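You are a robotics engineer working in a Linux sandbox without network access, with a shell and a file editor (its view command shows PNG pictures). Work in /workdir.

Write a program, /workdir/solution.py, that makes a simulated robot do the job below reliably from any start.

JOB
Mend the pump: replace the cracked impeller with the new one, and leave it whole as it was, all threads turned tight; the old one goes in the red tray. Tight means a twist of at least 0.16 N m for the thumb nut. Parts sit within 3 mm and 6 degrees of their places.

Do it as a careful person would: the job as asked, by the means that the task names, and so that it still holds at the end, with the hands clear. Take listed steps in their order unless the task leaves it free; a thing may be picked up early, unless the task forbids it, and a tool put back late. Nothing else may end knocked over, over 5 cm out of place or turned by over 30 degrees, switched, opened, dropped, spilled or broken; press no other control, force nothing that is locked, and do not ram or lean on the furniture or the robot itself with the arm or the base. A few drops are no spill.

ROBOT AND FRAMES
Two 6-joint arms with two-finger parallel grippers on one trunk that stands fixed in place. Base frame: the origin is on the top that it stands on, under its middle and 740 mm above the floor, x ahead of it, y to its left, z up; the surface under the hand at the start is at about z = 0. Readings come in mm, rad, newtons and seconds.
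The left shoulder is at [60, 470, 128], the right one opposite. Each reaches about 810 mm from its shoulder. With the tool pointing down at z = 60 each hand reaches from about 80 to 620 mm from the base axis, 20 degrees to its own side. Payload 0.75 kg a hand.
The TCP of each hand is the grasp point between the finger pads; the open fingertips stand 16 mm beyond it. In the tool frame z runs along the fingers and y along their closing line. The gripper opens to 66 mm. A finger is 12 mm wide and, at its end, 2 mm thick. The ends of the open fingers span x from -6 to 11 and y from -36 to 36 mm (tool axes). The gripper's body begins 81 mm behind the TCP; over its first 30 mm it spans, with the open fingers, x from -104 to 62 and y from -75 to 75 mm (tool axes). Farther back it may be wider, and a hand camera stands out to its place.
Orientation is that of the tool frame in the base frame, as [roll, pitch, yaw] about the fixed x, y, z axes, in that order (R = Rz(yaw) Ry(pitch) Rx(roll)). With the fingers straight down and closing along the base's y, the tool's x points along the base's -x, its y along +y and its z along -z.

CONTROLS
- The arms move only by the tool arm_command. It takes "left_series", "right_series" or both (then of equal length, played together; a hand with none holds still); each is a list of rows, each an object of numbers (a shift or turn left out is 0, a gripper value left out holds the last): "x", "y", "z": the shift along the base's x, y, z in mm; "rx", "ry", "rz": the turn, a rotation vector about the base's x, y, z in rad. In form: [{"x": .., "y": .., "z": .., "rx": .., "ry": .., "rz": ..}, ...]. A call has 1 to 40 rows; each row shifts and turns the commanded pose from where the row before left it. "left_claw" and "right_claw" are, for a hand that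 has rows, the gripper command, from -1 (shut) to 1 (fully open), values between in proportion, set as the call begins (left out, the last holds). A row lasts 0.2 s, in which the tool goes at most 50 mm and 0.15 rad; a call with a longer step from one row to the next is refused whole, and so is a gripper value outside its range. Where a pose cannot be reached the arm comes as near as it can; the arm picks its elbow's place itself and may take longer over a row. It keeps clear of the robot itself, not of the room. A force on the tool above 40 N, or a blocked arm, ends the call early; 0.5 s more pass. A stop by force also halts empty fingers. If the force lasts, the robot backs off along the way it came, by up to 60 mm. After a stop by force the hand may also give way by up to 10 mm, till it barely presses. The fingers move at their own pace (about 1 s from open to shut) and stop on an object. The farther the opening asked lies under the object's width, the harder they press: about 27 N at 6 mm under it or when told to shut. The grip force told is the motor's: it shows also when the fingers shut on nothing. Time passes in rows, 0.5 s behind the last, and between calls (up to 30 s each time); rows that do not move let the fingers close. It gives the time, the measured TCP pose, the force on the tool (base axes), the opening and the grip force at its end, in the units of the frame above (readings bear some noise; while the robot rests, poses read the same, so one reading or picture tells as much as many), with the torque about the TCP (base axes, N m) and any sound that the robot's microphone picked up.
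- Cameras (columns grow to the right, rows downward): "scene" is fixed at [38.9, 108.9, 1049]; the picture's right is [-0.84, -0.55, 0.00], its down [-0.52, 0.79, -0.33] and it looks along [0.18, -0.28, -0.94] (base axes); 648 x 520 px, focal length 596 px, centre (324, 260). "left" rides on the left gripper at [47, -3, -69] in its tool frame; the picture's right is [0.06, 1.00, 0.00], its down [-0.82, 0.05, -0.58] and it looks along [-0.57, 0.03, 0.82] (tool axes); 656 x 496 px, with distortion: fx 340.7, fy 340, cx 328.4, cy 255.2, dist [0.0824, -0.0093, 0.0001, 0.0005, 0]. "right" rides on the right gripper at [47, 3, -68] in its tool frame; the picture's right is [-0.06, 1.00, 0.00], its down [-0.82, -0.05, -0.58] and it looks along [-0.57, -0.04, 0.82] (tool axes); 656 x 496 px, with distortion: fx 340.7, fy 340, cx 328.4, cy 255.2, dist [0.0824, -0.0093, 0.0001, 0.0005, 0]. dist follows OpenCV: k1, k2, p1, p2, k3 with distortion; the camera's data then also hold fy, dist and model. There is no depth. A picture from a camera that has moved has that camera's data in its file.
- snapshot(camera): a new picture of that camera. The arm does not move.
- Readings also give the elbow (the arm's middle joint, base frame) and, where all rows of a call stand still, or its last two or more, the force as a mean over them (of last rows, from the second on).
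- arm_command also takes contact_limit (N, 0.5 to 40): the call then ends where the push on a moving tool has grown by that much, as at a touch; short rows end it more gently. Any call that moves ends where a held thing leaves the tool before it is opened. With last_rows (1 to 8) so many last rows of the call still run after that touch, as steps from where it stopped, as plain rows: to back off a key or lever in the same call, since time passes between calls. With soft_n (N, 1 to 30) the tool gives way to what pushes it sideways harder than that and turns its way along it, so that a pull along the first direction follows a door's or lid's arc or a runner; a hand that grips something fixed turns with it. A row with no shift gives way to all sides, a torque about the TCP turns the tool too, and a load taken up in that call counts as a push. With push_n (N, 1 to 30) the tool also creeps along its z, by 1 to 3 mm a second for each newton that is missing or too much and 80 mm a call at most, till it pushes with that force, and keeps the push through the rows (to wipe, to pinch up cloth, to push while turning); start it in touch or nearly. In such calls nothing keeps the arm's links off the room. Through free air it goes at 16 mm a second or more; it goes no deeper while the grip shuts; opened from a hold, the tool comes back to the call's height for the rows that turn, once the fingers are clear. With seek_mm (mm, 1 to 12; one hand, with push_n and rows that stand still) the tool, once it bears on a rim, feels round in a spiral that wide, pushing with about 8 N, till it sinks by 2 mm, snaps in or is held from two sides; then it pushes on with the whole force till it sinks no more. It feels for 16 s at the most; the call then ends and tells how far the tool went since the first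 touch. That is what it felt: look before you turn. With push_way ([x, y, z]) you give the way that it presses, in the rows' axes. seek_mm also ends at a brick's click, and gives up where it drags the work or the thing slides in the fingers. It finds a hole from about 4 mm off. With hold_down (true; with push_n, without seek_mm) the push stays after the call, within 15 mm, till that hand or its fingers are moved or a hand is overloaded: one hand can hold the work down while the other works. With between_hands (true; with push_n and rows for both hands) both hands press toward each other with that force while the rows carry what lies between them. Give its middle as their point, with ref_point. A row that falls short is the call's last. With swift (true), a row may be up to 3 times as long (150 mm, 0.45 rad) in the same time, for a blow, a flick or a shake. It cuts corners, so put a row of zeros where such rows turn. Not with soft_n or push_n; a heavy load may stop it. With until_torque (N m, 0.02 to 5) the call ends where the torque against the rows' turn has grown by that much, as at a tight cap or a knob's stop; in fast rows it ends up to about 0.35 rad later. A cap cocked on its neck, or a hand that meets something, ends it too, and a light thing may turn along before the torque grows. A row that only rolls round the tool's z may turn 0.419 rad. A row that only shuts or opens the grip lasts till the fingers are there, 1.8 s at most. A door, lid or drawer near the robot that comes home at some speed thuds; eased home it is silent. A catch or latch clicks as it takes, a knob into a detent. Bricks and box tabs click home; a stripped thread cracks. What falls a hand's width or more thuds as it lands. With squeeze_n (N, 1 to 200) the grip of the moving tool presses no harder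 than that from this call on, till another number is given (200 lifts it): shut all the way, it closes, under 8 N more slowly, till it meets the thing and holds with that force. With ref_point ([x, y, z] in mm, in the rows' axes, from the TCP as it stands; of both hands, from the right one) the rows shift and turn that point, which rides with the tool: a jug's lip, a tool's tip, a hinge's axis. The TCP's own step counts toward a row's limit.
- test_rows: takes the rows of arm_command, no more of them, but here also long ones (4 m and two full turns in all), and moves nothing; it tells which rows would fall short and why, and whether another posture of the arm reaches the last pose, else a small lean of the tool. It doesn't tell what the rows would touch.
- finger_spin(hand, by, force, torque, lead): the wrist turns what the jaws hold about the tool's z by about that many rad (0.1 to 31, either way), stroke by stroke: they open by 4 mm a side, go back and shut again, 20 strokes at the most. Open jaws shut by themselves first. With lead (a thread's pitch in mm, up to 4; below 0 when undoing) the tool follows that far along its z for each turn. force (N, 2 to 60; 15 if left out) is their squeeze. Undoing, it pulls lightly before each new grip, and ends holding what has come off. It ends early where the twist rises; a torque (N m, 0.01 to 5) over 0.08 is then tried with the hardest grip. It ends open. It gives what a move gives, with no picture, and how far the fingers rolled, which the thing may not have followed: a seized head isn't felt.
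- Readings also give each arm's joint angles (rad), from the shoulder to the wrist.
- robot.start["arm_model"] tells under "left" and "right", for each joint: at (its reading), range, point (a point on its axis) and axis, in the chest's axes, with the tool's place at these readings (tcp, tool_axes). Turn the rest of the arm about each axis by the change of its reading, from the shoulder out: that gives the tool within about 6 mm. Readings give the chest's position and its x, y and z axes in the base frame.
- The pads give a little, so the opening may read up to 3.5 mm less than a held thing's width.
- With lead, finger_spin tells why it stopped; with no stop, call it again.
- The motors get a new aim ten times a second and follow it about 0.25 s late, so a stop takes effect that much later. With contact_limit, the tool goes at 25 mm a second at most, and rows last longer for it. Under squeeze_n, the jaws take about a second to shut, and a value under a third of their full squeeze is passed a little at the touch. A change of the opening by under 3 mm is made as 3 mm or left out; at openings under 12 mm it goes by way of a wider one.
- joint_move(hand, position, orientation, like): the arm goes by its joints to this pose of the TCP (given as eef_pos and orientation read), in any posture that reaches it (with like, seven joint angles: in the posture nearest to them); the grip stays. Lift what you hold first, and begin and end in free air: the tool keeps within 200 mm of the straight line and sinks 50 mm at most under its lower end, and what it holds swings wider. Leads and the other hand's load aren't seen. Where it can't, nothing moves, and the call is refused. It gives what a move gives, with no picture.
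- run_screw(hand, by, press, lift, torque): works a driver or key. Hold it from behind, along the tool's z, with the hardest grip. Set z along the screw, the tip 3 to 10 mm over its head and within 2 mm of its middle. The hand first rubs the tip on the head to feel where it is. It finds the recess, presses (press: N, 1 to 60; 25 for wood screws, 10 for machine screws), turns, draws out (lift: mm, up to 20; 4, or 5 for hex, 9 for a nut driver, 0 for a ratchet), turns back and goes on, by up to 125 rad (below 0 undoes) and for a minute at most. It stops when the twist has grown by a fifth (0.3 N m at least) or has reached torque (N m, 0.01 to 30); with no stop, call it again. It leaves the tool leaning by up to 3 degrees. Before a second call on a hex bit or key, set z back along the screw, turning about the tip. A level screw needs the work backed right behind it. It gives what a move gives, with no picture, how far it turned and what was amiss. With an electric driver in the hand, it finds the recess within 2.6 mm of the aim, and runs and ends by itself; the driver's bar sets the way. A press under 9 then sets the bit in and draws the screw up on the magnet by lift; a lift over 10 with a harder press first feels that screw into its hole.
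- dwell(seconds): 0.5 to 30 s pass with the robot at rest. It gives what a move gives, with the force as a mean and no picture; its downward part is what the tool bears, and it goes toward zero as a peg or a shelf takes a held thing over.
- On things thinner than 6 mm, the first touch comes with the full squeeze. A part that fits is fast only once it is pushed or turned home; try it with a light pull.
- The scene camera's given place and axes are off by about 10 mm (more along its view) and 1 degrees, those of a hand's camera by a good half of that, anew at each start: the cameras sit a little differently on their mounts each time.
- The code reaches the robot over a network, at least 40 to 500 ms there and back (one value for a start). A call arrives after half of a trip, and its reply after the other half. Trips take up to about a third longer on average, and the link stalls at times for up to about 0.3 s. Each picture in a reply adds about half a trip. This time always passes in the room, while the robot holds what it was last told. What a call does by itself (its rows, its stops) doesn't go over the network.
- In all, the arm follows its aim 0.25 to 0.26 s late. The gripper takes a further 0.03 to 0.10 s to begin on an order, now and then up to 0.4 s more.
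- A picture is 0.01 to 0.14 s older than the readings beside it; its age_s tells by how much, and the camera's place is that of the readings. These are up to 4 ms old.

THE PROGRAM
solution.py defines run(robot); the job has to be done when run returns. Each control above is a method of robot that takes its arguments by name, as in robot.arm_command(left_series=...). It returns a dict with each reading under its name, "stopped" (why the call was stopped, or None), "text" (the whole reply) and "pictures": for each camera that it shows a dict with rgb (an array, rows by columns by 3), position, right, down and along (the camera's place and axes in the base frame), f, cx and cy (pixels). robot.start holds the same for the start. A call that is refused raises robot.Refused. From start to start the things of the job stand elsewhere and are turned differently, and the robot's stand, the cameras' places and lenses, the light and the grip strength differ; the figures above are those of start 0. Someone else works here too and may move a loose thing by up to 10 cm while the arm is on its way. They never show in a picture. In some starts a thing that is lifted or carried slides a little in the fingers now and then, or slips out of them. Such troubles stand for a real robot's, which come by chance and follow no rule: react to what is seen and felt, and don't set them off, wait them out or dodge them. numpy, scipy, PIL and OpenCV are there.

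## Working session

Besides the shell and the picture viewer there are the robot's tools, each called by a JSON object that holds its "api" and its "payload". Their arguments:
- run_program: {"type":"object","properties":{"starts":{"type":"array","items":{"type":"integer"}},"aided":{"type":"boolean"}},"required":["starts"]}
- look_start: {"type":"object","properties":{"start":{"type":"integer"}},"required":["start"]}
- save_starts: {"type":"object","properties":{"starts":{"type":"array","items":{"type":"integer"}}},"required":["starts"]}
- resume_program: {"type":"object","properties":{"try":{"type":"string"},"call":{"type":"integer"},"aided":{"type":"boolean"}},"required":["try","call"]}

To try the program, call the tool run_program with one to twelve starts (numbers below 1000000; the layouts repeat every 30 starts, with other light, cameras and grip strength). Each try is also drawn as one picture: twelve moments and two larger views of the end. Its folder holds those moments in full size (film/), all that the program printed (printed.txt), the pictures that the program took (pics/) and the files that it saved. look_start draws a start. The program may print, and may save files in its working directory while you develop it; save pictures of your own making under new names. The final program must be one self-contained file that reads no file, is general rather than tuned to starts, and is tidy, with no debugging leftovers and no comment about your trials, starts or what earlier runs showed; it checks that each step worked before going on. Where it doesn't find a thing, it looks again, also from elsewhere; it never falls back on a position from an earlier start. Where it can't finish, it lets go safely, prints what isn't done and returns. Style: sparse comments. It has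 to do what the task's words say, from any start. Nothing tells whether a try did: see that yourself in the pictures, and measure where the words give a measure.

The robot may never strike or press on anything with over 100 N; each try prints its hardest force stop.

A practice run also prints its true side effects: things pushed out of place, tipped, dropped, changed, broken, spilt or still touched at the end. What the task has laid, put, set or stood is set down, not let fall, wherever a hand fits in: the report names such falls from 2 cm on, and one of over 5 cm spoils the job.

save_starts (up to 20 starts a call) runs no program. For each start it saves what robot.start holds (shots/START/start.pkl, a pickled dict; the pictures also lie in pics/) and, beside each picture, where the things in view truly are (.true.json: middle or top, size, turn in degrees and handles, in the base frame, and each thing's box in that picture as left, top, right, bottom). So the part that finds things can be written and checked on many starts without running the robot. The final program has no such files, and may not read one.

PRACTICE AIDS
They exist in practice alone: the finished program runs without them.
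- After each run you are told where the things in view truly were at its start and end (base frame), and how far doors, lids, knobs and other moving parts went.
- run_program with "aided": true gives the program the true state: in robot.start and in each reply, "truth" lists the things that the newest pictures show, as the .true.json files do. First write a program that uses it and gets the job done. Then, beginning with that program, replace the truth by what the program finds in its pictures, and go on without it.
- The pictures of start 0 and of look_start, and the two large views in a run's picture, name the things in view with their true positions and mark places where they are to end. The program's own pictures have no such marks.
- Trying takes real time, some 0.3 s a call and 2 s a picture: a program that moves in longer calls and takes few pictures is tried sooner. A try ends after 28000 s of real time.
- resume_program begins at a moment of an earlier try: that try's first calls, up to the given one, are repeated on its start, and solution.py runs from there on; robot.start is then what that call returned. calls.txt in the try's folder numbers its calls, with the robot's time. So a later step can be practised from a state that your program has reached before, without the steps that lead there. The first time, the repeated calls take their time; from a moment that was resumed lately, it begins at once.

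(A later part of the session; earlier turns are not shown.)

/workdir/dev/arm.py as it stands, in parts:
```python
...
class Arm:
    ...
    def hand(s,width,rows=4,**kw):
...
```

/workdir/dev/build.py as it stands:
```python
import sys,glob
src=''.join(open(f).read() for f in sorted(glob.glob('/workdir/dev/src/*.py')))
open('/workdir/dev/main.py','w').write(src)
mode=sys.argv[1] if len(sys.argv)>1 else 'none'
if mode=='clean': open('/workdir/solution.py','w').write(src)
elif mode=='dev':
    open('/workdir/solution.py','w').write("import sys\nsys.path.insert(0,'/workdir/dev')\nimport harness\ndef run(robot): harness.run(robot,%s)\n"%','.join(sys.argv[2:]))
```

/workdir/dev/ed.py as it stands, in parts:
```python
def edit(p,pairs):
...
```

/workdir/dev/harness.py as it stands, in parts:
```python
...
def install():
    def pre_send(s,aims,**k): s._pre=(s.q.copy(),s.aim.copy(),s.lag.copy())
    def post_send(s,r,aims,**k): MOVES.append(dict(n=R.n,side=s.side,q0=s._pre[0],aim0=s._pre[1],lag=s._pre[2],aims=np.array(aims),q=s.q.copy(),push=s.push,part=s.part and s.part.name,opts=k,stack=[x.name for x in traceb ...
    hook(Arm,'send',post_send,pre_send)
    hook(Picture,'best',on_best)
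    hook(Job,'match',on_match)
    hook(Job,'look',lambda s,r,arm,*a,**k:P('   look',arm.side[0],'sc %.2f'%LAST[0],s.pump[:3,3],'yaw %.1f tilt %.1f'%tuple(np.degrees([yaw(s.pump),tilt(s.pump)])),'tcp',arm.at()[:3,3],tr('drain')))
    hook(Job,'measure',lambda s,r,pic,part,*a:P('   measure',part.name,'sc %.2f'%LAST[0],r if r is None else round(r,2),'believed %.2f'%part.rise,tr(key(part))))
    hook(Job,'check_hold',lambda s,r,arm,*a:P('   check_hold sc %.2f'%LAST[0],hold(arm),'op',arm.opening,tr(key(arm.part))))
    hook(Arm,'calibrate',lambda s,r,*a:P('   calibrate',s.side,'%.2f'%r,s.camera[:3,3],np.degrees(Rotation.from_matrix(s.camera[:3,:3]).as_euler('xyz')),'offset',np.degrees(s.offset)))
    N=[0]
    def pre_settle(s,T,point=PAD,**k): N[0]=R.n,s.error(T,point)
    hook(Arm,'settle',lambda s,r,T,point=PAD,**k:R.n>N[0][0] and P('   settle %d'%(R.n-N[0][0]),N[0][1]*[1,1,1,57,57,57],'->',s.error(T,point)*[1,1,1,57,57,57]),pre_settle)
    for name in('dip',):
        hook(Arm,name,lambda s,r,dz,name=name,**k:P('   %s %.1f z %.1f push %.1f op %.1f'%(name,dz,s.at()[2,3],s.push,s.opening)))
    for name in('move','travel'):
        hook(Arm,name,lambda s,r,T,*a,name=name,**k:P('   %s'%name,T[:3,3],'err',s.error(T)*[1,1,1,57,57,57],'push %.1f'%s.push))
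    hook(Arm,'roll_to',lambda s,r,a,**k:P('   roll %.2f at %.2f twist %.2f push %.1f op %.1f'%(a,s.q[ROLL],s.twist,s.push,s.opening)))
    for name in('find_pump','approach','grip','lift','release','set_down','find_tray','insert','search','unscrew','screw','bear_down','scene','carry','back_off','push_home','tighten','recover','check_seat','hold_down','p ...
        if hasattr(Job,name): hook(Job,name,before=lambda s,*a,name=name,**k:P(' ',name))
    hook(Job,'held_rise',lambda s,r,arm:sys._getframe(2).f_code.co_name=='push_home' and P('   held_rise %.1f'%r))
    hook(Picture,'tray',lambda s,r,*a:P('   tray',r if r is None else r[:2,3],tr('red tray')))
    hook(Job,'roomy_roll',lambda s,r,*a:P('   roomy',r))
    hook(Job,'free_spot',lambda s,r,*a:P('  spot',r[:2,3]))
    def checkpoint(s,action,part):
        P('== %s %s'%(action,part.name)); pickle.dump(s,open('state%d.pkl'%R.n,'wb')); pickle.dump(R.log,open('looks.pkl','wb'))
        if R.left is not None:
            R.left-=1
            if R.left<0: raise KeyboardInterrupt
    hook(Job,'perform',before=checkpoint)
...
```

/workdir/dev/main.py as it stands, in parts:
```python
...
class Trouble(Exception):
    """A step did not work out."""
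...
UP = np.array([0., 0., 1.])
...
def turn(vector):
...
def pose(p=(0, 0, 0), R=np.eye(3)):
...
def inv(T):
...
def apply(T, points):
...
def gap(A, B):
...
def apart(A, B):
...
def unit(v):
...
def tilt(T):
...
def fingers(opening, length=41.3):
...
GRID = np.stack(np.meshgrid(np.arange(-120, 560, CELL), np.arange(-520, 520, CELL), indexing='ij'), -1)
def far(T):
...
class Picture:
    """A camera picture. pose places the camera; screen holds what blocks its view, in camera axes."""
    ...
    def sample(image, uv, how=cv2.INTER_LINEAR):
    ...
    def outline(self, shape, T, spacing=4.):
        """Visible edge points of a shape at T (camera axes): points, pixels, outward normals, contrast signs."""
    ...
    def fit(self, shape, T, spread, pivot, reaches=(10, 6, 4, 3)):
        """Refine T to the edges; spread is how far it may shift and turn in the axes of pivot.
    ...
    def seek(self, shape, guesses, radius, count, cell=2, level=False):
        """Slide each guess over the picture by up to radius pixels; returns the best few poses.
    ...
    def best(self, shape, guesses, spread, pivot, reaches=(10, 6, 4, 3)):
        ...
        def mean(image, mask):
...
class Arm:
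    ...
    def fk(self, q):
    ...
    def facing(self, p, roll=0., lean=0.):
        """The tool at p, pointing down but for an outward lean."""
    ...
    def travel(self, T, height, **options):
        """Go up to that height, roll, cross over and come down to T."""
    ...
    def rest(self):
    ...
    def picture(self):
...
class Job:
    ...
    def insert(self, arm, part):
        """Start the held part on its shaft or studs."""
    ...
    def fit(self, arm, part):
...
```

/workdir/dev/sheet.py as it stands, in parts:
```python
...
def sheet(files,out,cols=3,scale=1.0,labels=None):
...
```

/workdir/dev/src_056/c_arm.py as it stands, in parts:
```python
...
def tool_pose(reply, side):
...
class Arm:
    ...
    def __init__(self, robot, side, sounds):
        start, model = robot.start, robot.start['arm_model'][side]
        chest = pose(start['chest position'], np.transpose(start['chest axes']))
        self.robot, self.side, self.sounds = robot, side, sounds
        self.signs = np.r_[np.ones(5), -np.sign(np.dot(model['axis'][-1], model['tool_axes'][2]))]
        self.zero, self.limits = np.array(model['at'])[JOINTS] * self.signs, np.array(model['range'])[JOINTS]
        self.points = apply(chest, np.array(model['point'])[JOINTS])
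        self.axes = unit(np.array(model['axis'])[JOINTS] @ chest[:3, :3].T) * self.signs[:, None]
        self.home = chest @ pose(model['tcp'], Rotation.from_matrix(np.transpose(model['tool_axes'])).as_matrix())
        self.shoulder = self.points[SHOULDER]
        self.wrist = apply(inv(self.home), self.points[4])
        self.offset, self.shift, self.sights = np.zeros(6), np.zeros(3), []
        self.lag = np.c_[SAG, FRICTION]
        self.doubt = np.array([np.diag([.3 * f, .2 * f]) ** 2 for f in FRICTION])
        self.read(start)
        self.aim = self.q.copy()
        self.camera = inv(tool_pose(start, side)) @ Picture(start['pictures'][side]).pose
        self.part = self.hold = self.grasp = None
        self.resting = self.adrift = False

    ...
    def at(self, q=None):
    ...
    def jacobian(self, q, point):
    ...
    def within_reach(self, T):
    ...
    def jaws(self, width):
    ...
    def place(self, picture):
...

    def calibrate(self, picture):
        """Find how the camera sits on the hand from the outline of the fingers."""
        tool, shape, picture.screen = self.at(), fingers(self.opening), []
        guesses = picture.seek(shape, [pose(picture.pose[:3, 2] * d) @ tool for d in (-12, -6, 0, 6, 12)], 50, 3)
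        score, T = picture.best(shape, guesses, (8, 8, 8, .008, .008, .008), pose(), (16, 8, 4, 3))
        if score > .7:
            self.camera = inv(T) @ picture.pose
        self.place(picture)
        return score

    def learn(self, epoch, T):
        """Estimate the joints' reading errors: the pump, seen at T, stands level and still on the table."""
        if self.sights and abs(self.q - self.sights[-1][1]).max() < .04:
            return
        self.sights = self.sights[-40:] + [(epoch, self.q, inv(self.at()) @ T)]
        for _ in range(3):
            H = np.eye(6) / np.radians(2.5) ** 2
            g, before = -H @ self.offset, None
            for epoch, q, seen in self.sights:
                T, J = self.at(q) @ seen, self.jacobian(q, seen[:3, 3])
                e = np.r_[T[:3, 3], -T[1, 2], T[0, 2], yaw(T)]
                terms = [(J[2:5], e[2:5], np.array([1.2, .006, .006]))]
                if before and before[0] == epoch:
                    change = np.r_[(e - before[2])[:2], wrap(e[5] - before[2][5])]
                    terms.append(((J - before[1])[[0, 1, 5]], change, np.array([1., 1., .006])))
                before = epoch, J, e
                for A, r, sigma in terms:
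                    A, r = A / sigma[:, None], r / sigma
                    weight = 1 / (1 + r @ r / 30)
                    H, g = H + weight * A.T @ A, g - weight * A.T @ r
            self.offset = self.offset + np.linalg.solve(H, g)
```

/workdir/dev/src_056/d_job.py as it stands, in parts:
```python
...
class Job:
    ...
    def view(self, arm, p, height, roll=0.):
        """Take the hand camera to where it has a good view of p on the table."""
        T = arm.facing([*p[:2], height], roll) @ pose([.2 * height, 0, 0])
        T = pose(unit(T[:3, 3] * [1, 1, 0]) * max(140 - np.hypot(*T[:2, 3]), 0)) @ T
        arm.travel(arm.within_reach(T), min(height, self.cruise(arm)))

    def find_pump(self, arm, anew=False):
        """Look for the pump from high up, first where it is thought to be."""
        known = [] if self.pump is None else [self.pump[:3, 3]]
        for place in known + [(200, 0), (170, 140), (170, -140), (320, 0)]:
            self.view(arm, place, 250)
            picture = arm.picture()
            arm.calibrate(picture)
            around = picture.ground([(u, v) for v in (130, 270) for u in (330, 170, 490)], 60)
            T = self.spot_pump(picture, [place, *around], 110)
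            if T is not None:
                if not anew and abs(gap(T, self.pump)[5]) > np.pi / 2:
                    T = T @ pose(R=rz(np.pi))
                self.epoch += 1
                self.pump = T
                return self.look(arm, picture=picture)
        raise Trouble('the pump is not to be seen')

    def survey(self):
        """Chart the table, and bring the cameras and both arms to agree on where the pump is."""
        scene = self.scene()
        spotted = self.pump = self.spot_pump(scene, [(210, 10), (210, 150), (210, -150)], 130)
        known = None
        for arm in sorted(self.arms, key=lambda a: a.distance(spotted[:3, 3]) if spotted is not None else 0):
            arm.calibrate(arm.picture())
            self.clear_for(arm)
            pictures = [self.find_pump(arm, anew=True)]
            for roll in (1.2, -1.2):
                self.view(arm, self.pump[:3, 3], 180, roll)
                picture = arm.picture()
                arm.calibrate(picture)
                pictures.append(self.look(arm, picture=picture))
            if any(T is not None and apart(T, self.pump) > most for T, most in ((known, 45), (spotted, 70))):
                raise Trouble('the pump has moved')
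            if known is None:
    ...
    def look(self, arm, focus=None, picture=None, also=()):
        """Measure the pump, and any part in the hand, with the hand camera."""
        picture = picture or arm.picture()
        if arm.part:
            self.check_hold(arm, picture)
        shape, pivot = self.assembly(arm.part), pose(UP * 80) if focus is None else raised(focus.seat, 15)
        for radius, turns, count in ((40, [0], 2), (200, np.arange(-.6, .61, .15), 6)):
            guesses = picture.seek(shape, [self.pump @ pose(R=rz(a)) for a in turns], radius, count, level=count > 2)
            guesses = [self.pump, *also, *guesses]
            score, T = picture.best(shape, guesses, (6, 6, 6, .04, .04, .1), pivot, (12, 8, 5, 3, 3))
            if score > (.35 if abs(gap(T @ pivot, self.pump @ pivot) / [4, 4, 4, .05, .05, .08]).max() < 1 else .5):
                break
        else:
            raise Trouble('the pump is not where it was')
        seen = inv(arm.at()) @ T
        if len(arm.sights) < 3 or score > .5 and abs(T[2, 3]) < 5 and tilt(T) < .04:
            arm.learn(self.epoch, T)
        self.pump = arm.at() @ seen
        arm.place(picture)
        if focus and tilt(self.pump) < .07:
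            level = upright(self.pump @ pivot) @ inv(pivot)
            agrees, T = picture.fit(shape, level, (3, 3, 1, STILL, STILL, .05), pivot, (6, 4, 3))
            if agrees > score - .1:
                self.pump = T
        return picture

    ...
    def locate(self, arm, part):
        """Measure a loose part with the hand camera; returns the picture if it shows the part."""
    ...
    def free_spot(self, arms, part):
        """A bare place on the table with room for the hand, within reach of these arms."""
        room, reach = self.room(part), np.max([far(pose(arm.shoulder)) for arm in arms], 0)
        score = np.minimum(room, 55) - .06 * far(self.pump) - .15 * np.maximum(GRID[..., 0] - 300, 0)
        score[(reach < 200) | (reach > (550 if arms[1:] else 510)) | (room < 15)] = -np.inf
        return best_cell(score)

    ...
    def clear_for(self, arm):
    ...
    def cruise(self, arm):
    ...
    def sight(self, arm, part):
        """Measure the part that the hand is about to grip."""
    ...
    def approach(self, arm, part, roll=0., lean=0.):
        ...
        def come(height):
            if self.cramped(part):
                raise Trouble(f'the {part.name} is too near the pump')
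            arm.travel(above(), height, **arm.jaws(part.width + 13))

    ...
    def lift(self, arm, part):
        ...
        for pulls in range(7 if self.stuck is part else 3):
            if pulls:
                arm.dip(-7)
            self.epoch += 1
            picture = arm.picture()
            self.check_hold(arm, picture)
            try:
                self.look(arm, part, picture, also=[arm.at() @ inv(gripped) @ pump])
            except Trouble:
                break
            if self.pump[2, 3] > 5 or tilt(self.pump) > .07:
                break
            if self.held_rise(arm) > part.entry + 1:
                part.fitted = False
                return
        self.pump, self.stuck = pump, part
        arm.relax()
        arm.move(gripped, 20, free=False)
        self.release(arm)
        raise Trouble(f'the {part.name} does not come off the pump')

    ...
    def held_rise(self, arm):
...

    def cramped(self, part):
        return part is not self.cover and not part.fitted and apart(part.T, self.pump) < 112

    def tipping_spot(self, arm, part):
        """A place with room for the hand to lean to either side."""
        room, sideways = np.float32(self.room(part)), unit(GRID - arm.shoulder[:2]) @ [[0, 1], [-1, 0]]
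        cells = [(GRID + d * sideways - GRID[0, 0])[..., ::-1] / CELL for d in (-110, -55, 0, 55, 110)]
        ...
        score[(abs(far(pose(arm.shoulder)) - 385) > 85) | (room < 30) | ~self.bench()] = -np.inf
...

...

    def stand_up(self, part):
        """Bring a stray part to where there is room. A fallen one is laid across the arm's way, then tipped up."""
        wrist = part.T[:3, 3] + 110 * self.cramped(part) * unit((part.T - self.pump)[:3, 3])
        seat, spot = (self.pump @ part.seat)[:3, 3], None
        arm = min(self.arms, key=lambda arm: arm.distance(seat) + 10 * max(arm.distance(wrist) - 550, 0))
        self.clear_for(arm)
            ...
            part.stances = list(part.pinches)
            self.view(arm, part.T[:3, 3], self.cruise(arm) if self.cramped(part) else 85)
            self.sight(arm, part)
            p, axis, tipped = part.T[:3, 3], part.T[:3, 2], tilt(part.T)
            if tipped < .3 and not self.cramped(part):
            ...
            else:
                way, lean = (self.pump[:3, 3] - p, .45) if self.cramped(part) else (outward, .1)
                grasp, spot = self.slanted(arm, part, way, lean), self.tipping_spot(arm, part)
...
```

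```bash
cd /workdir/dev && cat > an41.py <<'E'
import sys,pickle,glob,json,os,time;sys.path.insert(0,'/workdir/dev')
from main import *
from multiprocessing import Pool
np.set_printoptions(precision=1,suppress=True,linewidth=200)
NOM={'left':pose([47,-3,-68],Rotation.from_euler('xyz',[-35.1,0,86.55],degrees=True).as_matrix()),'right':pose([47,3,-67.7],Rotation.from_euler('xyz',[-35.1,0,93.45],degrees=True).as_matrix())}
def load(f):
    d=json.load(open(f[:-3]+'json')); d['rgb']=cv2.imread(f)[:,:,::-1]; return Picture(d)
def old(picture,cam):
    picture.pose=cam; tool=pose(); shape=fingers(66.)
    guesses = picture.seek(shape, [pose(picture.pose[:3, 2] * d) @ tool for d in (-12, -6, 0, 6, 12)], 50, 3)
    score, T = picture.best(shape, guesses, (8, 8, 8, .008, .008, .008), pose(), (16, 8, 4, 3))
    return score,inv(T)@cam
def contrast(p,shape,T):
    _,uv,n,_=p.outline(shape,inv(p.pose)@T)
    a,b=(p.sample(p.tone,(uv+k*n)[None]).mean(2) for k in (2.5,-2.5))
    return np.clip(a-b,0,.4).mean()/.4
def new(picture,cam):
    picture.pose=cam; tool=pose(); shape=fingers(66.)
    guesses=[g for d in range(-18,19,6) for g in picture.seek(shape,[pose(picture.pose[:3, 2] * d) @ tool],60,1)]
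    fits=[picture.fit(shape,g,(8, 8, 8, .008, .008, .008), pose(), (16, 8, 4, 3)) for g in guesses]
    score,T=max(fits,key=lambda f:f[0]+contrast(picture,shape,f[1]))
    return score,inv(T)@cam,contrast(picture,shape,T)
def job(a):
    d,side=a; out=[]
    fs=sorted(glob.glob(d+'/pics/*_%s.png'%side))
    fs=[f for f in fs if 0<int(os.path.basename(f).split('_')[0])<26][:4]
    for f in fs:
        p=load(f); t=time.time(); o=old(p,NOM[side]); t1=time.time(); n=new(p,NOM[side]); out.append((f,o,n,t1-t,time.time()-t1))
    return d,side,out
if __name__=='__main__':
    ds=[d for d in sorted(glob.glob('/workdir/runs/*')) if int(os.path.basename(d)[:3]) in(45,55,56) or int(os.path.basename(d)[:3]) in range(36,45)]
    ds=[d for d in ds if os.path.exists(d+'/pics/003_scene.png') or os.path.exists(d+'/pics/000_scene.png')]
    print(len(ds))
    with Pool(2) as P: R=P.map(job,[(d,s) for d in ds for s in('left','right')])
    pickle.dump(R,open('an41.pkl','wb'))
    for d,side,out in R:
        if not out: continue
        med=np.median([o[2][1][:3,3] for o in out],0)
        eo=[np.linalg.norm(o[1][1][:3,3]-med) for o in out]; en=[np.linalg.norm(o[2][1][:3,3]-med) for o in out]
        if max(eo+en)>1.5: print(d[14:],side,med,'old',np.array(eo),[round(o[1][0],2) for o in out],'new',np.array(en),[(round(o[2][0],2),round(float(o[2][2]),2)) for o in out])
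    M=np.array([np.median([o[2][1][:3,3] for o in out],0)-NOM[side][:3,3] for d,side,out in R if out]); print(M.mean(0),M.std(0),M.min(0),M.max(0))
    print(np.mean([o[3] for _,_,out in R for o in out]),np.mean([o[4] for _,_,out in R for o in out]))
    print(np.percentile([o[2][2] for _,_,out in R for o in out],[0,1,5,25,50])*100,np.percentile([o[2][0] for _,_,out in R for o in out],[0,1,5,25,50])*100)
E
python build.py none; OMP_NUM_THREADS=1 timeout 570 python an41.py
```

```text
48
044_start109 left [ 43.3  -0.8 -75. ] old [12.7  0.1 12.6  0. ] [0.91, 0.88, 0.89, 1.0] new [0.  0.1 0.1 0. ] [(1.0, 1.0), (0.88, 0.84), (0.93, 0.91), (1.0, 0.97)]
044_start109 right [ 53.5   3.  -68.1] old [0.1 0.1 0.3 0.1] [1.0, 0.98, 0.85, 1.0] new [ 0.1  0.1 11.9  0.1] [(1.0, 0.96), (0.98, 0.97), (0.86, 0.79), (1.0, 0.96)]
044_start81 left [ 39.9  -8.9 -66.4] old [ 0.1  0.  10.5  0. ] [1.0, 1.0, 0.9, 0.99] new [0.1 0.  0.  0. ] [(1.0, 0.99), (1.0, 1.0), (0.95, 0.91), (0.99, 0.98)]
044_start90 right [ 51.1   5.9 -73.4] old [ 0.2  0.1 10.9  0.2] [0.99, 1.0, 0.88, 1.0] new [ 0.2  0.1 10.9  0.2] [(0.99, 0.93), (1.0, 0.99), (0.88, 0.82), (1.0, 0.97)]
045_start122 left [ 48.3  -1.6 -79.1] old [ 0.2  0.1  0.1 12.1] [0.88, 1.0, 0.99, 0.9] new [0.2 0.1 0.1 0.5] [(0.88, 0.73), (1.0, 1.0), (0.99, 0.99), (0.93, 0.89)]
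045_start123 left [ 51.5  -3.8 -74.9] old [ 0.   0.   0.  11.7] [1.0, 1.0, 1.0, 0.88] new [0. 0. 0. 0.] [(1.0, 1.0), (1.0, 1.0), (1.0, 1.0), (0.88, 0.86)]
045_start124 right [ 49.9   4.2 -71.6] old [ 0.2  0.  11.7  0.1] [0.94, 0.99, 0.86, 0.99] new [ 0.2  0.  11.7  0.1] [(0.94, 0.86), (0.99, 0.98), (0.86, 0.78), (0.99, 0.96)]
045_start125 right [ 51.8   3.1 -70.7] old [0.2 0.1 0.1 0.1] [0.91, 0.97, 1.0, 0.88] new [13.2  0.1  0.1  0.1] [(0.88, 0.77), (0.97, 0.94), (1.0, 0.99), (0.88, 0.89)]
055_start134 right [ 47.8   3.7 -72.7] old [ 0.2  0.2 11.5  0.1] [0.98, 1.0, 0.89, 0.95] new [ 0.2  0.2 11.5  0.1] [(0.98, 0.9), (1.0, 1.0), (0.89, 0.84), (0.95, 0.94)]
055_start139 right [ 43.5   2.1 -71.1] old [ 0.1  0.  12.1  0.2] [0.89, 1.0, 0.9, 1.0] new [ 0.1  0.  12.1  0.2] [(0.89, 0.82), (1.0, 1.0), (0.9, 0.8), (1.0, 0.98)]
055_start142 left [ 43.   -4.  -74.2] old [ 0.1  0.3 11.7  0. ] [1.0, 0.89, 0.9, 1.0] new [0.1 0.3 0.  0. ] [(1.0, 1.0), (0.89, 0.84), (0.93, 0.91), (1.0, 0.99)]
056_start144 left [ 43.3  -4.1 -75. ] old [ 0.1  0.1 11.6 13.3] [0.99, 0.86, 0.88, 0.88] new [0.1 0.1 0.1 0.1] [(0.99, 0.99), (0.86, 0.84), (1.0, 0.99), (0.9, 0.87)]
056_start144 right [ 60.4   0.9 -75.7] old [ 0.2 19.4  0.1  0.2] [0.95, 0.9, 0.91, 0.95] new [0.2 0.3 0.1 0.1] [(0.95, 0.86), (0.86, 0.85), (0.91, 0.9), (0.95, 0.92)]
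056_start145 right [ 44.6   6.8 -68.4] old [14.3  0.1  0.   0.1] [0.89, 0.98, 0.95, 0.95] new [14.3  0.1  0.   0.1] [(0.89, 0.76), (0.98, 0.96), (0.95, 0.93), (0.95, 0.86)]
056_start151 right [ 52.6  -1.  -76.3] old [0.1 0.1 0.2 0.2] [0.95, 0.95, 0.91, 1.0] new [ 0.1  0.1 12.9  0.2] [(0.95, 0.85), (0.95, 0.89), (0.9, 0.87), (1.0, 0.97)]
056_start153 left [ 48.9  -9.7 -67.7] old [ 0.1  0.   0.  10.2] [1.0, 1.0, 1.0, 0.87] new [0.1 0.  0.  0.2] [(1.0, 1.0), (1.0, 0.99), (1.0, 1.0), (0.87, 0.87)]
[-0.2  0.3 -0.6] [5.2 3.2 5. ] [-12.4  -7.4 -15.2] [13.4  7.6 10.8]
0.06731424046059449 0.08141139149665833
[67.5 72.  77.2 88.9 94.2] [74.3 78.9 86.  92.9 97.6]
```

```bash
cd /workdir/dev && cat > an42.py <<'E'
from an41 import *
R=pickle.load(open('an41.pkl','rb'))
def v1(picture,cam,reach=(8,4,3),step=4,count=1,cell=2):
    picture.pose=cam; tool=pose(); shape=fingers(66.)
    guesses=[g for d in range(-20,21,step) for g in picture.seek(shape,[pose(picture.pose[:3, 2] * d) @ tool],60,count,cell)]
    fits=[picture.fit(shape,g,(8, 8, 8, .008, .008, .008), pose(), reach) for g in guesses]
    score,T=max(fits,key=lambda f:f[0]+contrast(picture,shape,f[1]))
    return score,inv(T)@cam,contrast(picture,shape,T)
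V={'a':lambda p,c:v1(p,c),'b':lambda p,c:v1(p,c,(16,8,4,3),4,2),'c':lambda p,c:v1(p,c,(10,6,4,3),4,2),'d':lambda p,c:v1(p,c,(10,6,4,3),5,1,4)}
def job2(r):
    d,side,out=r
    if not out: return []
    med=np.median([o[2][1][:3,3] for o in out],0); res=[]
    for o in out:
        p=load(o[0]); row={}
        for k,f in V.items():
            t=time.time(); s,c,q=f(p,NOM[side]); row[k]=(np.linalg.norm(c[:3,3]-med),s,q,time.time()-t)
        res.append((o[0],row))
    return res
if __name__=='__main__':
    with Pool(2) as P: O=sum(P.map(job2,R),[])
    for k in V:
        print(k,len(O),'t %.2f'%np.mean([r[k][3] for f,r in O]),[(f[14:],np.round(r[k][:3],2).tolist()) for f,r in O if r[k][0]>1.5])
E
OMP_NUM_THREADS=1 timeout 570 python an42.py
```

```text
a 384 t 0.13 [('044_start109/pics/019_right.png', [11.94, 0.86, 0.79]), ('045_start121/pics/007_left.png', [2.25, 0.67, 0.67]), ('045_start121/pics/009_left.png', [11.31, 0.7, 0.65]), ('045_start124/pics/019_right.png', [11.69, 0.86, 0.78]), ('055_start134/pics/009_right.png', [11.54, 0.89, 0.84]), ('055_start139/pics/019_right.png', [12.12, 0.9, 0.8]), ('056_start145/pics/013_right.png', [14.25, 0.89, 0.76]), ('056_start147/pics/022_right.png', [11.35, 0.84, 0.78]), ('056_start151/pics/007_left.png', [10.78, 0.7, 0.57]), ('056_start151/pics/009_left.png', [10.84, 0.73, 0.69]), ('056_start151/pics/019_right.png', [12.86, 0.9, 0.87])]
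b 384 t 0.23 [('044_start109/pics/019_right.png', [11.94, 0.87, 0.79]), ('044_start90/pics/009_right.png', [10.91, 0.88, 0.82]), ('045_start124/pics/019_right.png', [11.69, 0.86, 0.78]), ('045_start125/pics/013_right.png', [13.19, 0.89, 0.77]), ('055_start134/pics/009_right.png', [11.54, 0.89, 0.84]), ('055_start139/pics/019_right.png', [12.13, 0.9, 0.8]), ('056_start145/pics/013_right.png', [14.25, 0.89, 0.76]), ('056_start151/pics/019_right.png', [12.86, 0.9, 0.87])]
c 384 t 0.21 [('044_start109/pics/019_right.png', [11.95, 0.87, 0.79]), ('044_start90/pics/009_right.png', [10.91, 0.88, 0.82]), ('045_start124/pics/019_right.png', [11.69, 0.85, 0.78]), ('055_start134/pics/009_right.png', [11.54, 0.89, 0.84]), ('055_start139/pics/019_right.png', [12.13, 0.9, 0.8]), ('056_start145/pics/013_right.png', [14.26, 0.89, 0.76]), ('056_start151/pics/019_right.png', [12.86, 0.9, 0.87])]
d 384 t 0.11 [('044_start109/pics/019_right.png', [11.95, 0.86, 0.79]), ('044_start90/pics/009_right.png', [10.91, 0.88, 0.82]), ('045_start124/pics/019_right.png', [11.68, 0.86, 0.78]), ('045_start125/pics/013_right.png', [13.19, 0.88, 0.77]), ('055_start134/pics/009_right.png', [11.54, 0.89, 0.84]), ('055_start139/pics/019_right.png', [12.13, 0.9, 0.8]), ('056_start145/pics/013_right.png', [14.25, 0.89, 0.76]), ('056_start151/pics/019_right.png', [12.85, 0.9, 0.87])]
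```

```bash
cd /workdir/dev && cat > /tmp/t.py <<'E'
import sys;sys.path.insert(0,'/workdir/dev')
from an42 import *
from sheet import sheet
ims=[]
for f in ['044_start109/pics/019_right.png','044_start90/pics/009_right.png','055_start134/pics/009_right.png','056_start145/pics/013_right.png']:
    f='/workdir/runs/'+f; r=[r for r in R if any(o[0]==f for o in r[2])][0]; good=max(r[2],key=lambda o:o[2][0]+o[2][2])[2][1]
    p=load(f); s,c,q=V['c'](p,NOM['right']); im=p.rgb[:,:,::-1].copy(); im=np.uint8(255*(im/255)**.6)
    for cam,col in((good,(0,255,0)),(c,(0,0,255))):
        p.pose=cam; print(f[14:],p.fit(fingers(66.),pose(),[.001]*6,pose(),(3,))[0],contrast(p,fingers(66.),pose()))
        for u in p.outline(fingers(66.),inv(cam))[1].round().astype(int): im[u[1],u[0]]=col
    ims.append(im)
sheet(ims,'/workdir/dev/a.png',2,1,['']*4)
E
python /tmp/t.py
```

```text
044_start109/pics/019_right.png 0.8248847926267281 0.78771687
044_start109/pics/019_right.png 0.8770491803278688 0.79406685
044_start90/pics/009_right.png 0.7871287128712872 0.767104
044_start90/pics/009_right.png 0.8810572687224669 0.82340235
055_start134/pics/009_right.png 0.8516746411483254 0.8307693
055_start134/pics/009_right.png 0.8888888888888888 0.83710027
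056_start145/pics/013_right.png 0.8847926267281107 0.74235445
056_start145/pics/013_right.png 0.890625 0.75836754
```

View /workdir/dev/a.png

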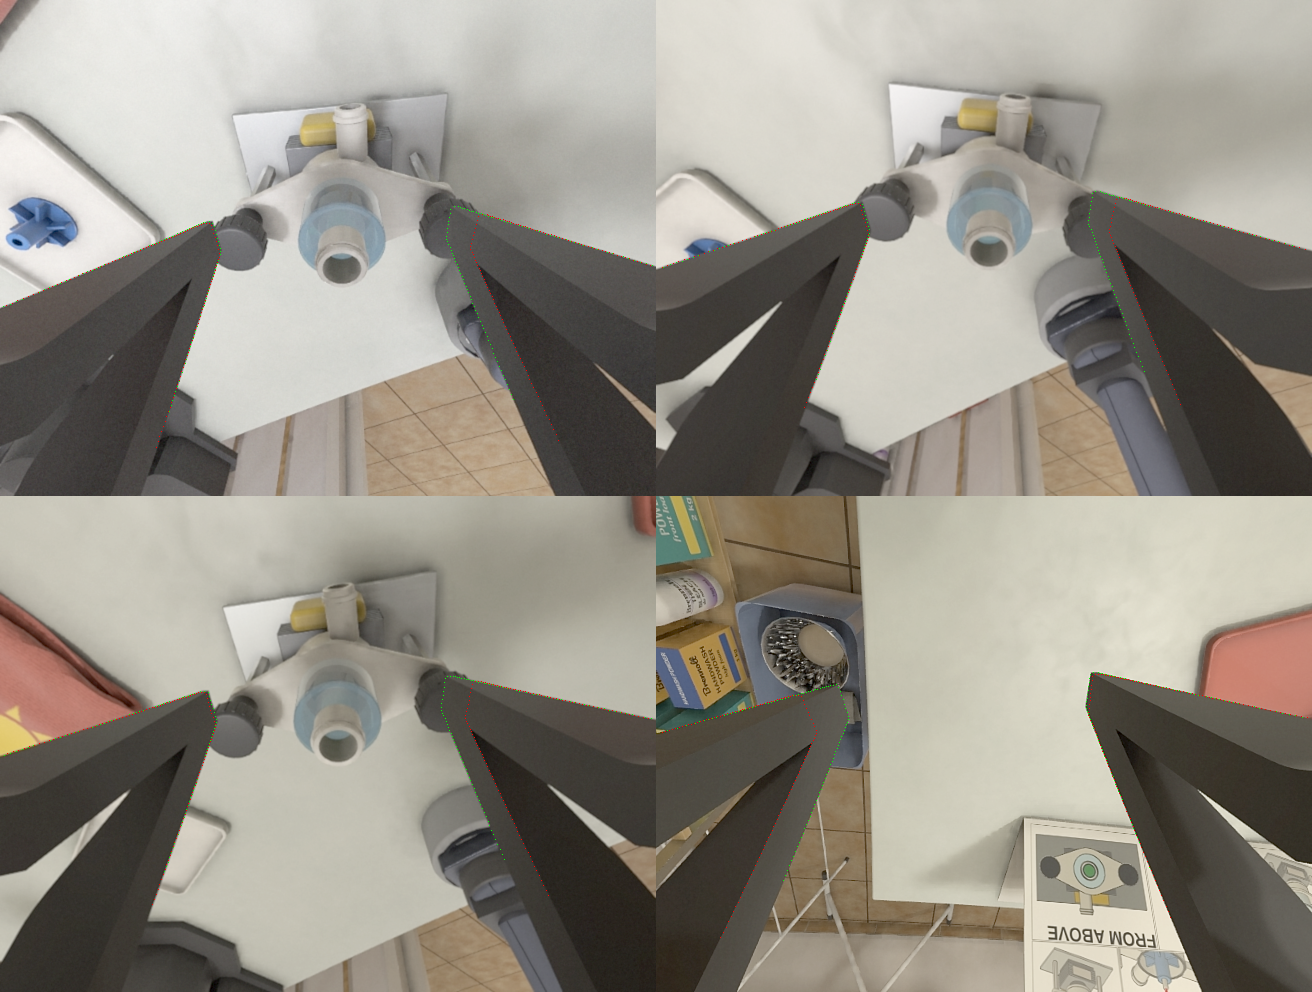

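```bash
cd /workdir/dev && cat > an43.py <<'E'
from an42 import *
def plain(picture,cam):
    picture.pose=cam; tool=pose(); shape=fingers(66.)
    guesses = picture.seek(shape, [pose(picture.pose[:3, 2] * d) @ tool for d in range(-18,19,6)], 60, 6)
    score, T = picture.best(shape, guesses, (8, 8, 8, .008, .008, .008), pose(), (16, 8, 4, 3))
    return score,inv(T)@cam
def job3(r):
    d,side,out=r
    if not out: return []
    med=np.median([o[2][1][:3,3] for o in out],0); res=[]
    fs=[d+'/pics/000_%s.png'%side]+[o[0] for o in out]; top=None; cam=NOM[side]; best=(0,cam); cam2=cam
    for f in fs:
        dd=json.load(open(f[:-3]+'json')); im=cv2.imread(f)[:,:,::-1]; top=im if top is None else np.maximum(top,im)
        s,cam=plain(Picture(dict(dd,rgb=top)),cam)
        s2,c2=plain(Picture(dict(dd,rgb=im)),best[1])
        if s2>best[0]-.02: best=(max(s2,best[0]),c2)
        res.append((f,cam[:3,3]-med,s,best[1][:3,3]-med,s2))
    return res
if __name__=='__main__':
    with Pool(2) as P: O=[o for o in P.map(job3,R) if o]
    for k,name in((1,'max'),(3,'best')):
        print(name,[(r[0][14:],round(float(np.linalg.norm(r[k])),1),round(r[k+1],2)) for o in O for r in o[1:] if np.linalg.norm(r[k])>1.2])
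        E=np.array([o[-1][k] for o in O]); print(E.mean(0)*10,E.std(0)*10,np.percentile([o[-1][k+1] for o in O],[0,5,50])*100)
E
OMP_NUM_THREADS=1 timeout 570 python an43.py
```

```text
max []
[-0.1  0.2  0.6] [0.4 2.4 0.4] [100. 100. 100.]
best []
[0.  0.2 0.4] [0.4 2.2 0.5] [82.4 87.4 97.5]
```

```bash
cd /workdir/dev && python - <<'E'
import pickle,glob
print({(s['left_opening'],s['right_opening']) for s in (pickle.load(open(f,'rb')) for f in glob.glob('/workdir/shots/*/start.pkl'))})
E
cat > x6.py <<'E'
arm=job.arms[0]; job.arms[1].rest()
arm.travel(arm.facing([220,150,120]),120)
def row(d): return dict(zip(('x','y','z','rx','ry','rz'),map(float,d)))
first=True
for az in (-30,0,30,60,85):
  u=np.array([np.cos(np.radians(az)),np.sin(np.radians(az)),0])
  for lean in (0,.45):
    out=[]
    for roll in (-1.57,-.8,0,.8,1.57):
        rs=list(range(170,55,-10)); Ts=[]
        for r in rs:
            T=arm.facing(u*r+UP*22,roll); Ts.append(pose(T[:3,3],turn(np.cross(UP,u)*lean)@T[:3,:3]))
        last=arm.fk(arm.aim)[0]; rows=[]
        for T in Ts: rows.append(row(gap(T,last))); last=T
        r=R.r.test_rows(left_series=rows)
        if first: print(r['text'][:900]); first=False
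        P(az,lean,roll,r['text'][:600].replace('\n',' | '))
E
python build.py dev script=\'x6.py\'
```

```text
{(66.0, 66.0), (66.1, 66.1), (65.9, 65.9)}
```

{"api": "run_program", "payload": {"starts": [145]}}

```text
start 145: the program ran to its end; ended at 10 s after 52 calls; force stops 0; side effects: none; picture: runs/058_start145/film.png
truly, at the start (base frame, mm): drain pump middle [309.0, 40.0, 49.0], turned -93.0 degrees; new impeller middle [272.0, 253.0, 20.0], turned -175.0 degrees; pump cover middle [304.0, 40.0, 100.0], turned -93.0 degrees; shaft cap middle [304.0, 40.0, 96.0], turned -93.0 degrees; thumb nut middle [307.0, 92.0, 93.0], turned -93.0 degrees; thumb nut middle [301.0, -12.0, 93.0], turned -93.0 degrees; red tray top [279.0, -134.0, 4.0], turned -67.0 degrees; spares tray middle [272.0, 253.0, 7.0], turned -85.0 degrees; red tray middle [279.0, -134.0, 7.0], turned -67.0 degrees; small red t-shirt middle [446.0, 254.0, 11.0], its own corners (two of the hem, then the upper outer ends) [[555.0, 281.0, 12.0], [555.0, 207.0, 8.0], [476.0, 188.0, 9.0], [474.0, 319.0, 11.0]], the middle of its top edge [558.0, 259.0, 8.0], 27% lying open; pump leaflet middle [600.0, -120.0, 133.0], turned -90.0 degrees
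truly, at the end (base frame, mm): drain pump middle [309.0, 40.0, 49.0], turned -93.0 degrees; new impeller middle [272.0, 253.0, 20.0], turned -175.0 degrees; pump cover middle [304.0, 40.0, 100.0], turned -93.0 degrees; shaft cap middle [304.0, 40.0, 96.0], turned -93.0 degrees; thumb nut middle [307.0, 92.0, 93.0], turned -93.0 degrees; thumb nut middle [301.0, -12.0, 93.0], turned -93.0 degrees; red tray top [279.0, -134.0, 4.0], turned -67.0 degrees; spares tray middle [272.0, 253.0, 7.0], turned -85.0 degrees; small red t-shirt middle [446.0, 254.0, 11.0], its own corners (two of the hem, then the upper outer ends) [[555.0, 281.0, 12.0], [555.0, 207.0, 8.0], [476.0, 188.0, 9.0], [474.0, 319.0, 11.0]], the middle of its top edge [558.0, 259.0, 8.0], 27% lying open; red tray middle [279.0, -134.0, 7.0], turned -67.0 degrees
left hand would fall short: row 11, 12 (row 11: the arm would meet the robot's body; short by 13.0 mm and 0.017 rad; no clear posture reaches the last pose from here)
2 end; real 25 s, pictures 0 todo 10
```

```bash
cd /workdir && cp dev/solution_056.py solution.py; cut -c9-200 runs/058_start145/log.txt | sed 's/left hand would fall short://; s/no clear posture.*//'
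```

```text
    travel [220. 150. 120.] err [ 1.5 -0.4 -5.7  0.6 -0.7  0.3] push 0.7
 -30 0 -1.57  row 11, 12 (row 11: the arm would meet the robot's body; short by 13.0 mm and 0.017 rad; 
 -30 0 -0.8  row 8, 9, 10, 11, 12 (row 8: the arm would meet the robot's body; short by 6.0 mm and 0.017 rad; 
 -30 0 0  row 9, 10, 11, 12 (row 9: the arm would meet the robot's body; short by 13.0 mm and 0.017 rad; 
 -30 0 0.8  row 11, 12 (row 11: the arm would meet the robot's body; short by 10.0 mm and 0.017 rad; 
 -30 0 1.57  row 11, 12 (row 11: the arm would meet the robot's body; short by 12.0 mm and 0.017 rad; 
 -30 0.45 -1.57  row 1, 2, 3, 12 (row 1: joint 2 at its end (1 is at the shoulder); short by 19.0 mm and 0.122 rad; 
 -30 0.45 -0.8  row 1, 2, 3, 9, 10, 11, 12 (row 1: joint 2 at its end (1 is at the shoulder); short by 18.0 mm and 0.087 rad; 
 -30 0.45 0  row 1, 2, 3, 9, 10, 11, 12 (row 1: joint 2 at its end (1 is at the shoulder); short by 16.0 mm and 0.035 rad; 
 -30 0.45 0.8  row 1, 2, 12 (row 1: joint 2 at its end (1 is at the shoulder); short by 16.0 mm and 0.035 rad; 
 -30 0.45 1.57  row 1, 2, 11, 12 (row 1: joint 2 at its end (1 is at the shoulder); short by 19.0 mm and 0.087 rad; 
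 0 0 -1.57  row 7, 8, 9, 10, 11, 12 (row 7: the arm would meet the robot's body; short by 7.0 mm and 0.017 rad; 
 0 0 -0.8  row 9, 10, 11, 12 (row 9: the arm would meet the robot's body; short by 5.0 mm and 0.017 rad; 
 0 0 0  row 8, 9, 10, 11, 12 (row 8: the arm would meet the robot's body; short by 4.0 mm and 0.0 rad; 
 0 0 0.8  row 10, 11, 12 (row 10: the arm would meet the robot's body; short by 11.0 mm and 0.017 rad; 
 0 0 1.57  row 11, 12 (row 11: the arm would meet the robot's body; short by 8.0 mm and 0.017 rad; 
 0 0.45 -1.57 every row is in reach
 0 0.45 -0.8  row 10, 11, 12 (row 10: the arm would meet the robot's body; short by 4.0 mm and 0.0 rad; 
 0 0.45 0  row 9, 10, 11, 12 (row 9: the arm would meet the robot's body; short by 4.0 mm and 0.0 rad; 
 0 0.45 0.8  row 10, 11, 12 (row 10: the arm would meet the robot's body; short by 7.0 mm and 0.017 rad; 
 0 0.45 1.57 every row is in reach
 30 0 -1.57  row 9, 10, 11, 12 (row 9: the arm would meet the robot's body; short by 12.0 mm and 0.035 rad; 
 30 0 -0.8  row 8, 9, 10, 11, 12 (row 8: the arm would meet the robot's body; short by 4.0 mm and 0.0 rad; 
 30 0 0  row 9, 10, 11, 12 (row 9: the arm would meet the robot's body; short by 12.0 mm and 0.035 rad; 
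 30 0 0.8  row 8, 9, 10, 11, 12 (row 8: the arm would meet the robot's body; short by 5.0 mm and 0.017 rad; 
 30 0 1.57  row 11, 12 (row 11: the arm would meet the robot's body; short by 11.0 mm and 0.017 rad; 
 30 0.45 -1.57  row 12 (row 12: the arm would meet the robot's body; short by 11.0 mm and 0.017 rad; 
 30 0.45 -0.8 every row is in reach
 30 0.45 0  row 10, 11, 12 (row 10: the arm would meet the robot's body; short by 9.0 mm and 0.017 rad; 
 30 0.45 0.8  row 9, 10, 11, 12 (row 9: the arm would meet the robot's body; short by 5.0 mm and 0.017 rad; 
 30 0.45 1.57  row 11, 12 (row 11: the arm would meet the robot's body; short by 8.0 mm and 0.017 rad; 
 60 0 -1.57  row 8, 9, 10, 11, 12 (row 8: the arm would meet the robot's body; short by 4.0 mm and 0.0 rad; 
 60 0 -0.8  row 6, 7, 8, 9, 10, 11, 12 (row 6: the arm would meet the robot's body; short by 4.0 mm and 0.0 rad; 
 60 0 0  row 11, 12 (row 11: the arm would meet the robot's body; short by 4.0 mm and 0.0 rad; 
 60 0 0.8  row 8, 9, 10, 11, 12 (row 8: the arm would meet the robot's body; short by 4.0 mm and 0.0 rad; 
 60 0 1.57  row 8, 9, 10, 11, 12 (row 8: the arm would meet the robot's body; short by 4.0 mm and 0.0 rad; 
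 60 0.45 -1.57  row 10, 11, 12 (row 10: the arm would meet the robot's body; short by 9.0 mm and 0.017 rad; 
 60 0.45 -0.8  row 12 (row 12: the arm would meet the robot's body; short by 5.0 mm and 0.0 rad; 
 60 0.45 0  row 12 (row 12: the arm would meet the robot's body; short by 7.0 mm and 0.0 rad; 
 60 0.45 0.8  row 10, 11, 12 (row 10: the arm would meet the robot's body; short by 12.0 mm and 0.017 rad; 
 60 0.45 1.57  row 9, 10, 11, 12 (row 9: the arm would meet the robot's body; short by 4.0 mm and 0.0 rad; 
 85 0 -1.57  row 9, 10, 11, 12 (row 9: the arm would meet the robot's body; short by 13.0 mm and 0.0 rad; 
 85 0 -0.8  row 9, 10, 11, 12 (row 9: the arm would meet the robot's body; short by 6.0 mm and 0.0 rad; 
 85 0 0  row 6, 7, 8, 9, 10, 11, 12 (row 6: the arm would meet the robot's body; short by 10.0 mm and 0.0 rad; 
 85 0 0.8  row 10, 11, 12 (row 10: the arm would meet the robot's body; short by 9.0 mm and 0.0 rad; 
 85 0 1.57  row 9, 10, 11, 12 (row 9: the arm would meet the robot's body; short by 12.0 mm and 0.0 rad; 
 85 0.45 -1.57  row 9, 10, 11, 12 (row 9: the arm would meet the robot's body; short by 4.0 mm and 0.0 rad; 
 85 0.45 -0.8  row 10, 11, 12 (row 10: the arm would meet the robot's body; short by 4.0 mm and 0.0 rad; 
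 85 0.45 0  row 12 (row 12: the arm would meet the robot's body; short by 8.0 mm and 0.0 rad; 
 85 0.45 0.8  row 11, 12 (row 11: the arm would meet the robot's body; short by 8.0 mm and 0.0 rad; 
 85 0.45 1.57  row 10, 11, 12 (row 10: the arm would meet the robot's body; short by 13.0 mm and 0.0 rad; 
 ## end; real 25 s, pictures 0 todo 10
```

```bash
cd /workdir/dev && cat > /tmp/e.py <<'E'
from ed import edit
edit('c_arm.py',[
("""        self.camera = inv(tool_pose(start, side)) @ Picture(start['pictures'][side]).pose
""","""        self.brightest = dict(start['pictures'][side])
        self.camera = inv(tool_pose(start, side)) @ Picture(self.brightest).pose
"""),
(('    def calibrate(self, picture):','    def learn(self'),
'''    def calibrate(self, picture):
        """Find how the camera sits on the hand from the open fingers, which are dark in every picture."""
        self.brightest['rgb'] = np.maximum(self.brightest['rgb'][:, :, :3], picture.rgb)
        merged, shape = Picture(self.brightest), fingers(self.opening)
        merged.pose = self.camera
        guesses = merged.seek(shape, [pose(self.camera[:3, 2] * d) for d in range(-18, 19, 6)], 60, 6)
        score, T = merged.best(shape, guesses, (8, 8, 8, .008, .008, .008), pose(), (16, 8, 4, 3))
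        if score > .7:
            self.camera = inv(T) @ self.camera
        self.place(picture)

'''),
("[(epoch, self.q, inv(self.at()) @ T)]","[(epoch, self.q, inv(self.at() @ self.camera) @ T)]"),
("""                T, J = self.at(q) @ seen, self.jacobian(q, seen[:3, 3])
""","""                T, J = self.at(q) @ self.camera @ seen, self.jacobian(q, apply(self.camera, seen[:3, 3]))
"""),
])
edit('d_job.py',[
("""        arm.travel(arm.within_reach(T), min(height, self.cruise(arm)))
""","""        arm.travel(arm.within_reach(T), min(height, self.cruise(arm)), **({} if arm.part else arm.jaws(66)))
"""),
("""            picture = arm.picture()
            arm.calibrate(picture)
            around =""","""            picture = arm.picture()
            if anew:
                arm.calibrate(picture)
            around ="""),
("""            arm.calibrate(arm.picture())
            self.clear_for(arm)
""","""            self.clear_for(arm)
"""),
("""        if len(arm.sights) < 3 or score > .5 and abs(T[2, 3]) < 5 and tilt(T) < .04:
""","""        slack = 1 if arm.squeeze > 5 else 2
        if len(arm.sights) < 3 or score > .5 and abs(T[2, 3]) < 5 * slack and tilt(T) < .04 * slack:
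"""),
("""            except Trouble:
                break
            if self.pump[2, 3] > 5 or tilt(self.pump) > .07:
                break
            if self.held_rise(arm) > part.entry + 1:
                part.fitted = False
                return
""","""            except Trouble:
                if part is self.cap and self.sounds[-1:] != ['pop']:
                    break
                part.fitted = False
                raise
            if self.held_rise(arm) > part.entry + 1:
                part.fitted = False
                return
            if self.pump[2, 3] > pump[2, 3] + 5 or tilt(self.pump) > tilt(pump) + .07:
                break
"""),
("""        score = np.minimum(room, 55) - .06 * far(self.pump) - .15 * np.maximum(GRID[..., 0] - 300, 0)
""","""        score = np.minimum(room, 55) - .06 * far(self.pump)
        score -= .15 * (np.maximum(GRID[..., 0] - 300, 0) + np.maximum(210 - far(pose()), 0))
"""),
("""            if self.cramped(part):
                raise Trouble(f'the {part.name} is too near the pump')
""","""            if self.cramped(part):
                raise Trouble(f'there is no room for the hand at the {part.name}')
"""),
(("    def cramped(self, part):","    def tipping_spot"),
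'''    def obstacle(self, part):
        """The way from a loose part to the pump or the trunk, if that is too near for an upright hand."""
        for T, least in ((self.pump, 0 if part is self.cover else 112), (pose(), 120)):
            if not part.fitted and apart(part.T, T) < least:
                return unit((T - part.T)[:3, 3] * [1, 1, 0])
        return np.zeros(3)

    def cramped(self, part):
        return self.obstacle(part).any()

'''),
("""        wrist = part.T[:3, 3] + 110 * self.cramped(part) * unit((part.T - self.pump)[:3, 3])
        seat, spot = (self.pump @ part.seat)[:3, 3], None
""","""        wrist, seat, spot = part.T[:3, 3] - 110 * self.obstacle(part), (self.pump @ part.seat)[:3, 3], None
"""),
("""            self.view(arm, part.T[:3, 3], self.cruise(arm) if self.cramped(part) else 85)
            self.sight(arm, part)
            p, axis""","""            self.inspect(arm, part)
            p, axis"""),
("""(self.pump[:3, 3] - p, .45) if self.cramped(part)""","""(self.obstacle(part), .45) if self.cramped(part)"""),
("""    def stand_up(self, part):
""",'''    def inspect(self, arm, part):
        """Measure a stray part from close by, or else from other sides."""
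        for height, roll in ((85, 0.), (130, 0.), (130, .8), (130, -.8)):
            self.view(arm, part.T[:3, 3], max(height, self.cruise(arm) * self.cramped(part)), roll)
            if self.locate(arm, part):
                return
        raise Trouble(f'the {part.name} is not where it was')

    def stand_up(self, part):
'''),
])
E
PYTHONPATH=. python /tmp/e.py && sed -i "s/P('   calibrate',s.side,'%.2f'%r,/P('   calibrate',s.side,'%.2f'%LAST[0],/" harness.py && cat ed.py && cat x4.py plan.json && grep -n "calibrate" src/*.py
```

```text
def edit(p,pairs):
    p='/workdir/dev/src/'+p; s=open(p).read()
    for a,b in pairs:
        if isinstance(a,tuple):
            i=s.index(a[0]); j=s.index(a[1],i) if a[1] else len(s); s=s[:i]+b+s[j:]
        else:
            assert s.count(a)==1,(s.count(a),a); s=s.replace(a,b)
    open(p,'w').write(s)
import os,json
plan=json.load(open('/workdir/dev/plan.json'))
rng=np.random.default_rng(plan['seed'])
for name,lean,height,near in plan['drops']:
    part={'n0':job.nuts[0],'n1':job.nuts[1],'cap':job.cap,'new':job.new,'cover':job.cover}[name]
    P('== drop',name)
    try:
        arm=min(job.arms,key=lambda a:a.distance(part.T[:3,3]))
        job.clear_for(arm); job.take(arm,part)
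        spot=job.free_spot([arm],part)
        if near:
            a=arm.heading(job.pump[:3,3])+np.pi+rng.uniform(-1.3,1.3); spot=pose([*(job.pump[:2,3]+near*np.array([np.cos(a),np.sin(a)])),0])
        T=arm.facing([*spot[:2,3],height+part.grip],0.,lean)@pose(R=rz(rng.uniform(-1.2,1.2)))
        arm.travel(arm.within_reach(T),job.cruise(arm))
        part.T=arm.at()@arm.hold; arm.open_to(part.width+20); arm.part=None; part.floor=0.
        job.view(arm,spot[:3,3],170); arm.picture()
    except Trouble as e: both('setup',e)
    both('dropped',name,spot[:2,3],tr(key(part)))
    for again in range(4):
        try: job.recover(part); break
        except Trouble as e: both('trouble',e)
    else: break
    both('after',name,part.T[:3,3],tr(key(part)))
else:
    if plan.get('finish'): job.work()
job.withdraw()
{"seed":7,"drops":[["cover",0.15,110,0]],"finish":1}
src/c_arm.py:265:    def calibrate(self, picture):
src/d_job.py:129:                arm.calibrate(picture)
src/d_job.py:151:                arm.calibrate(picture)
```

```bash
cd /workdir/dev && python build.py dev && awk 'length>120' main.py; python -c "import main"; cat ../solution.py
```

```text
import sys
sys.path.insert(0,'/workdir/dev')
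import harness
def run(robot): harness.run(robot,)
```

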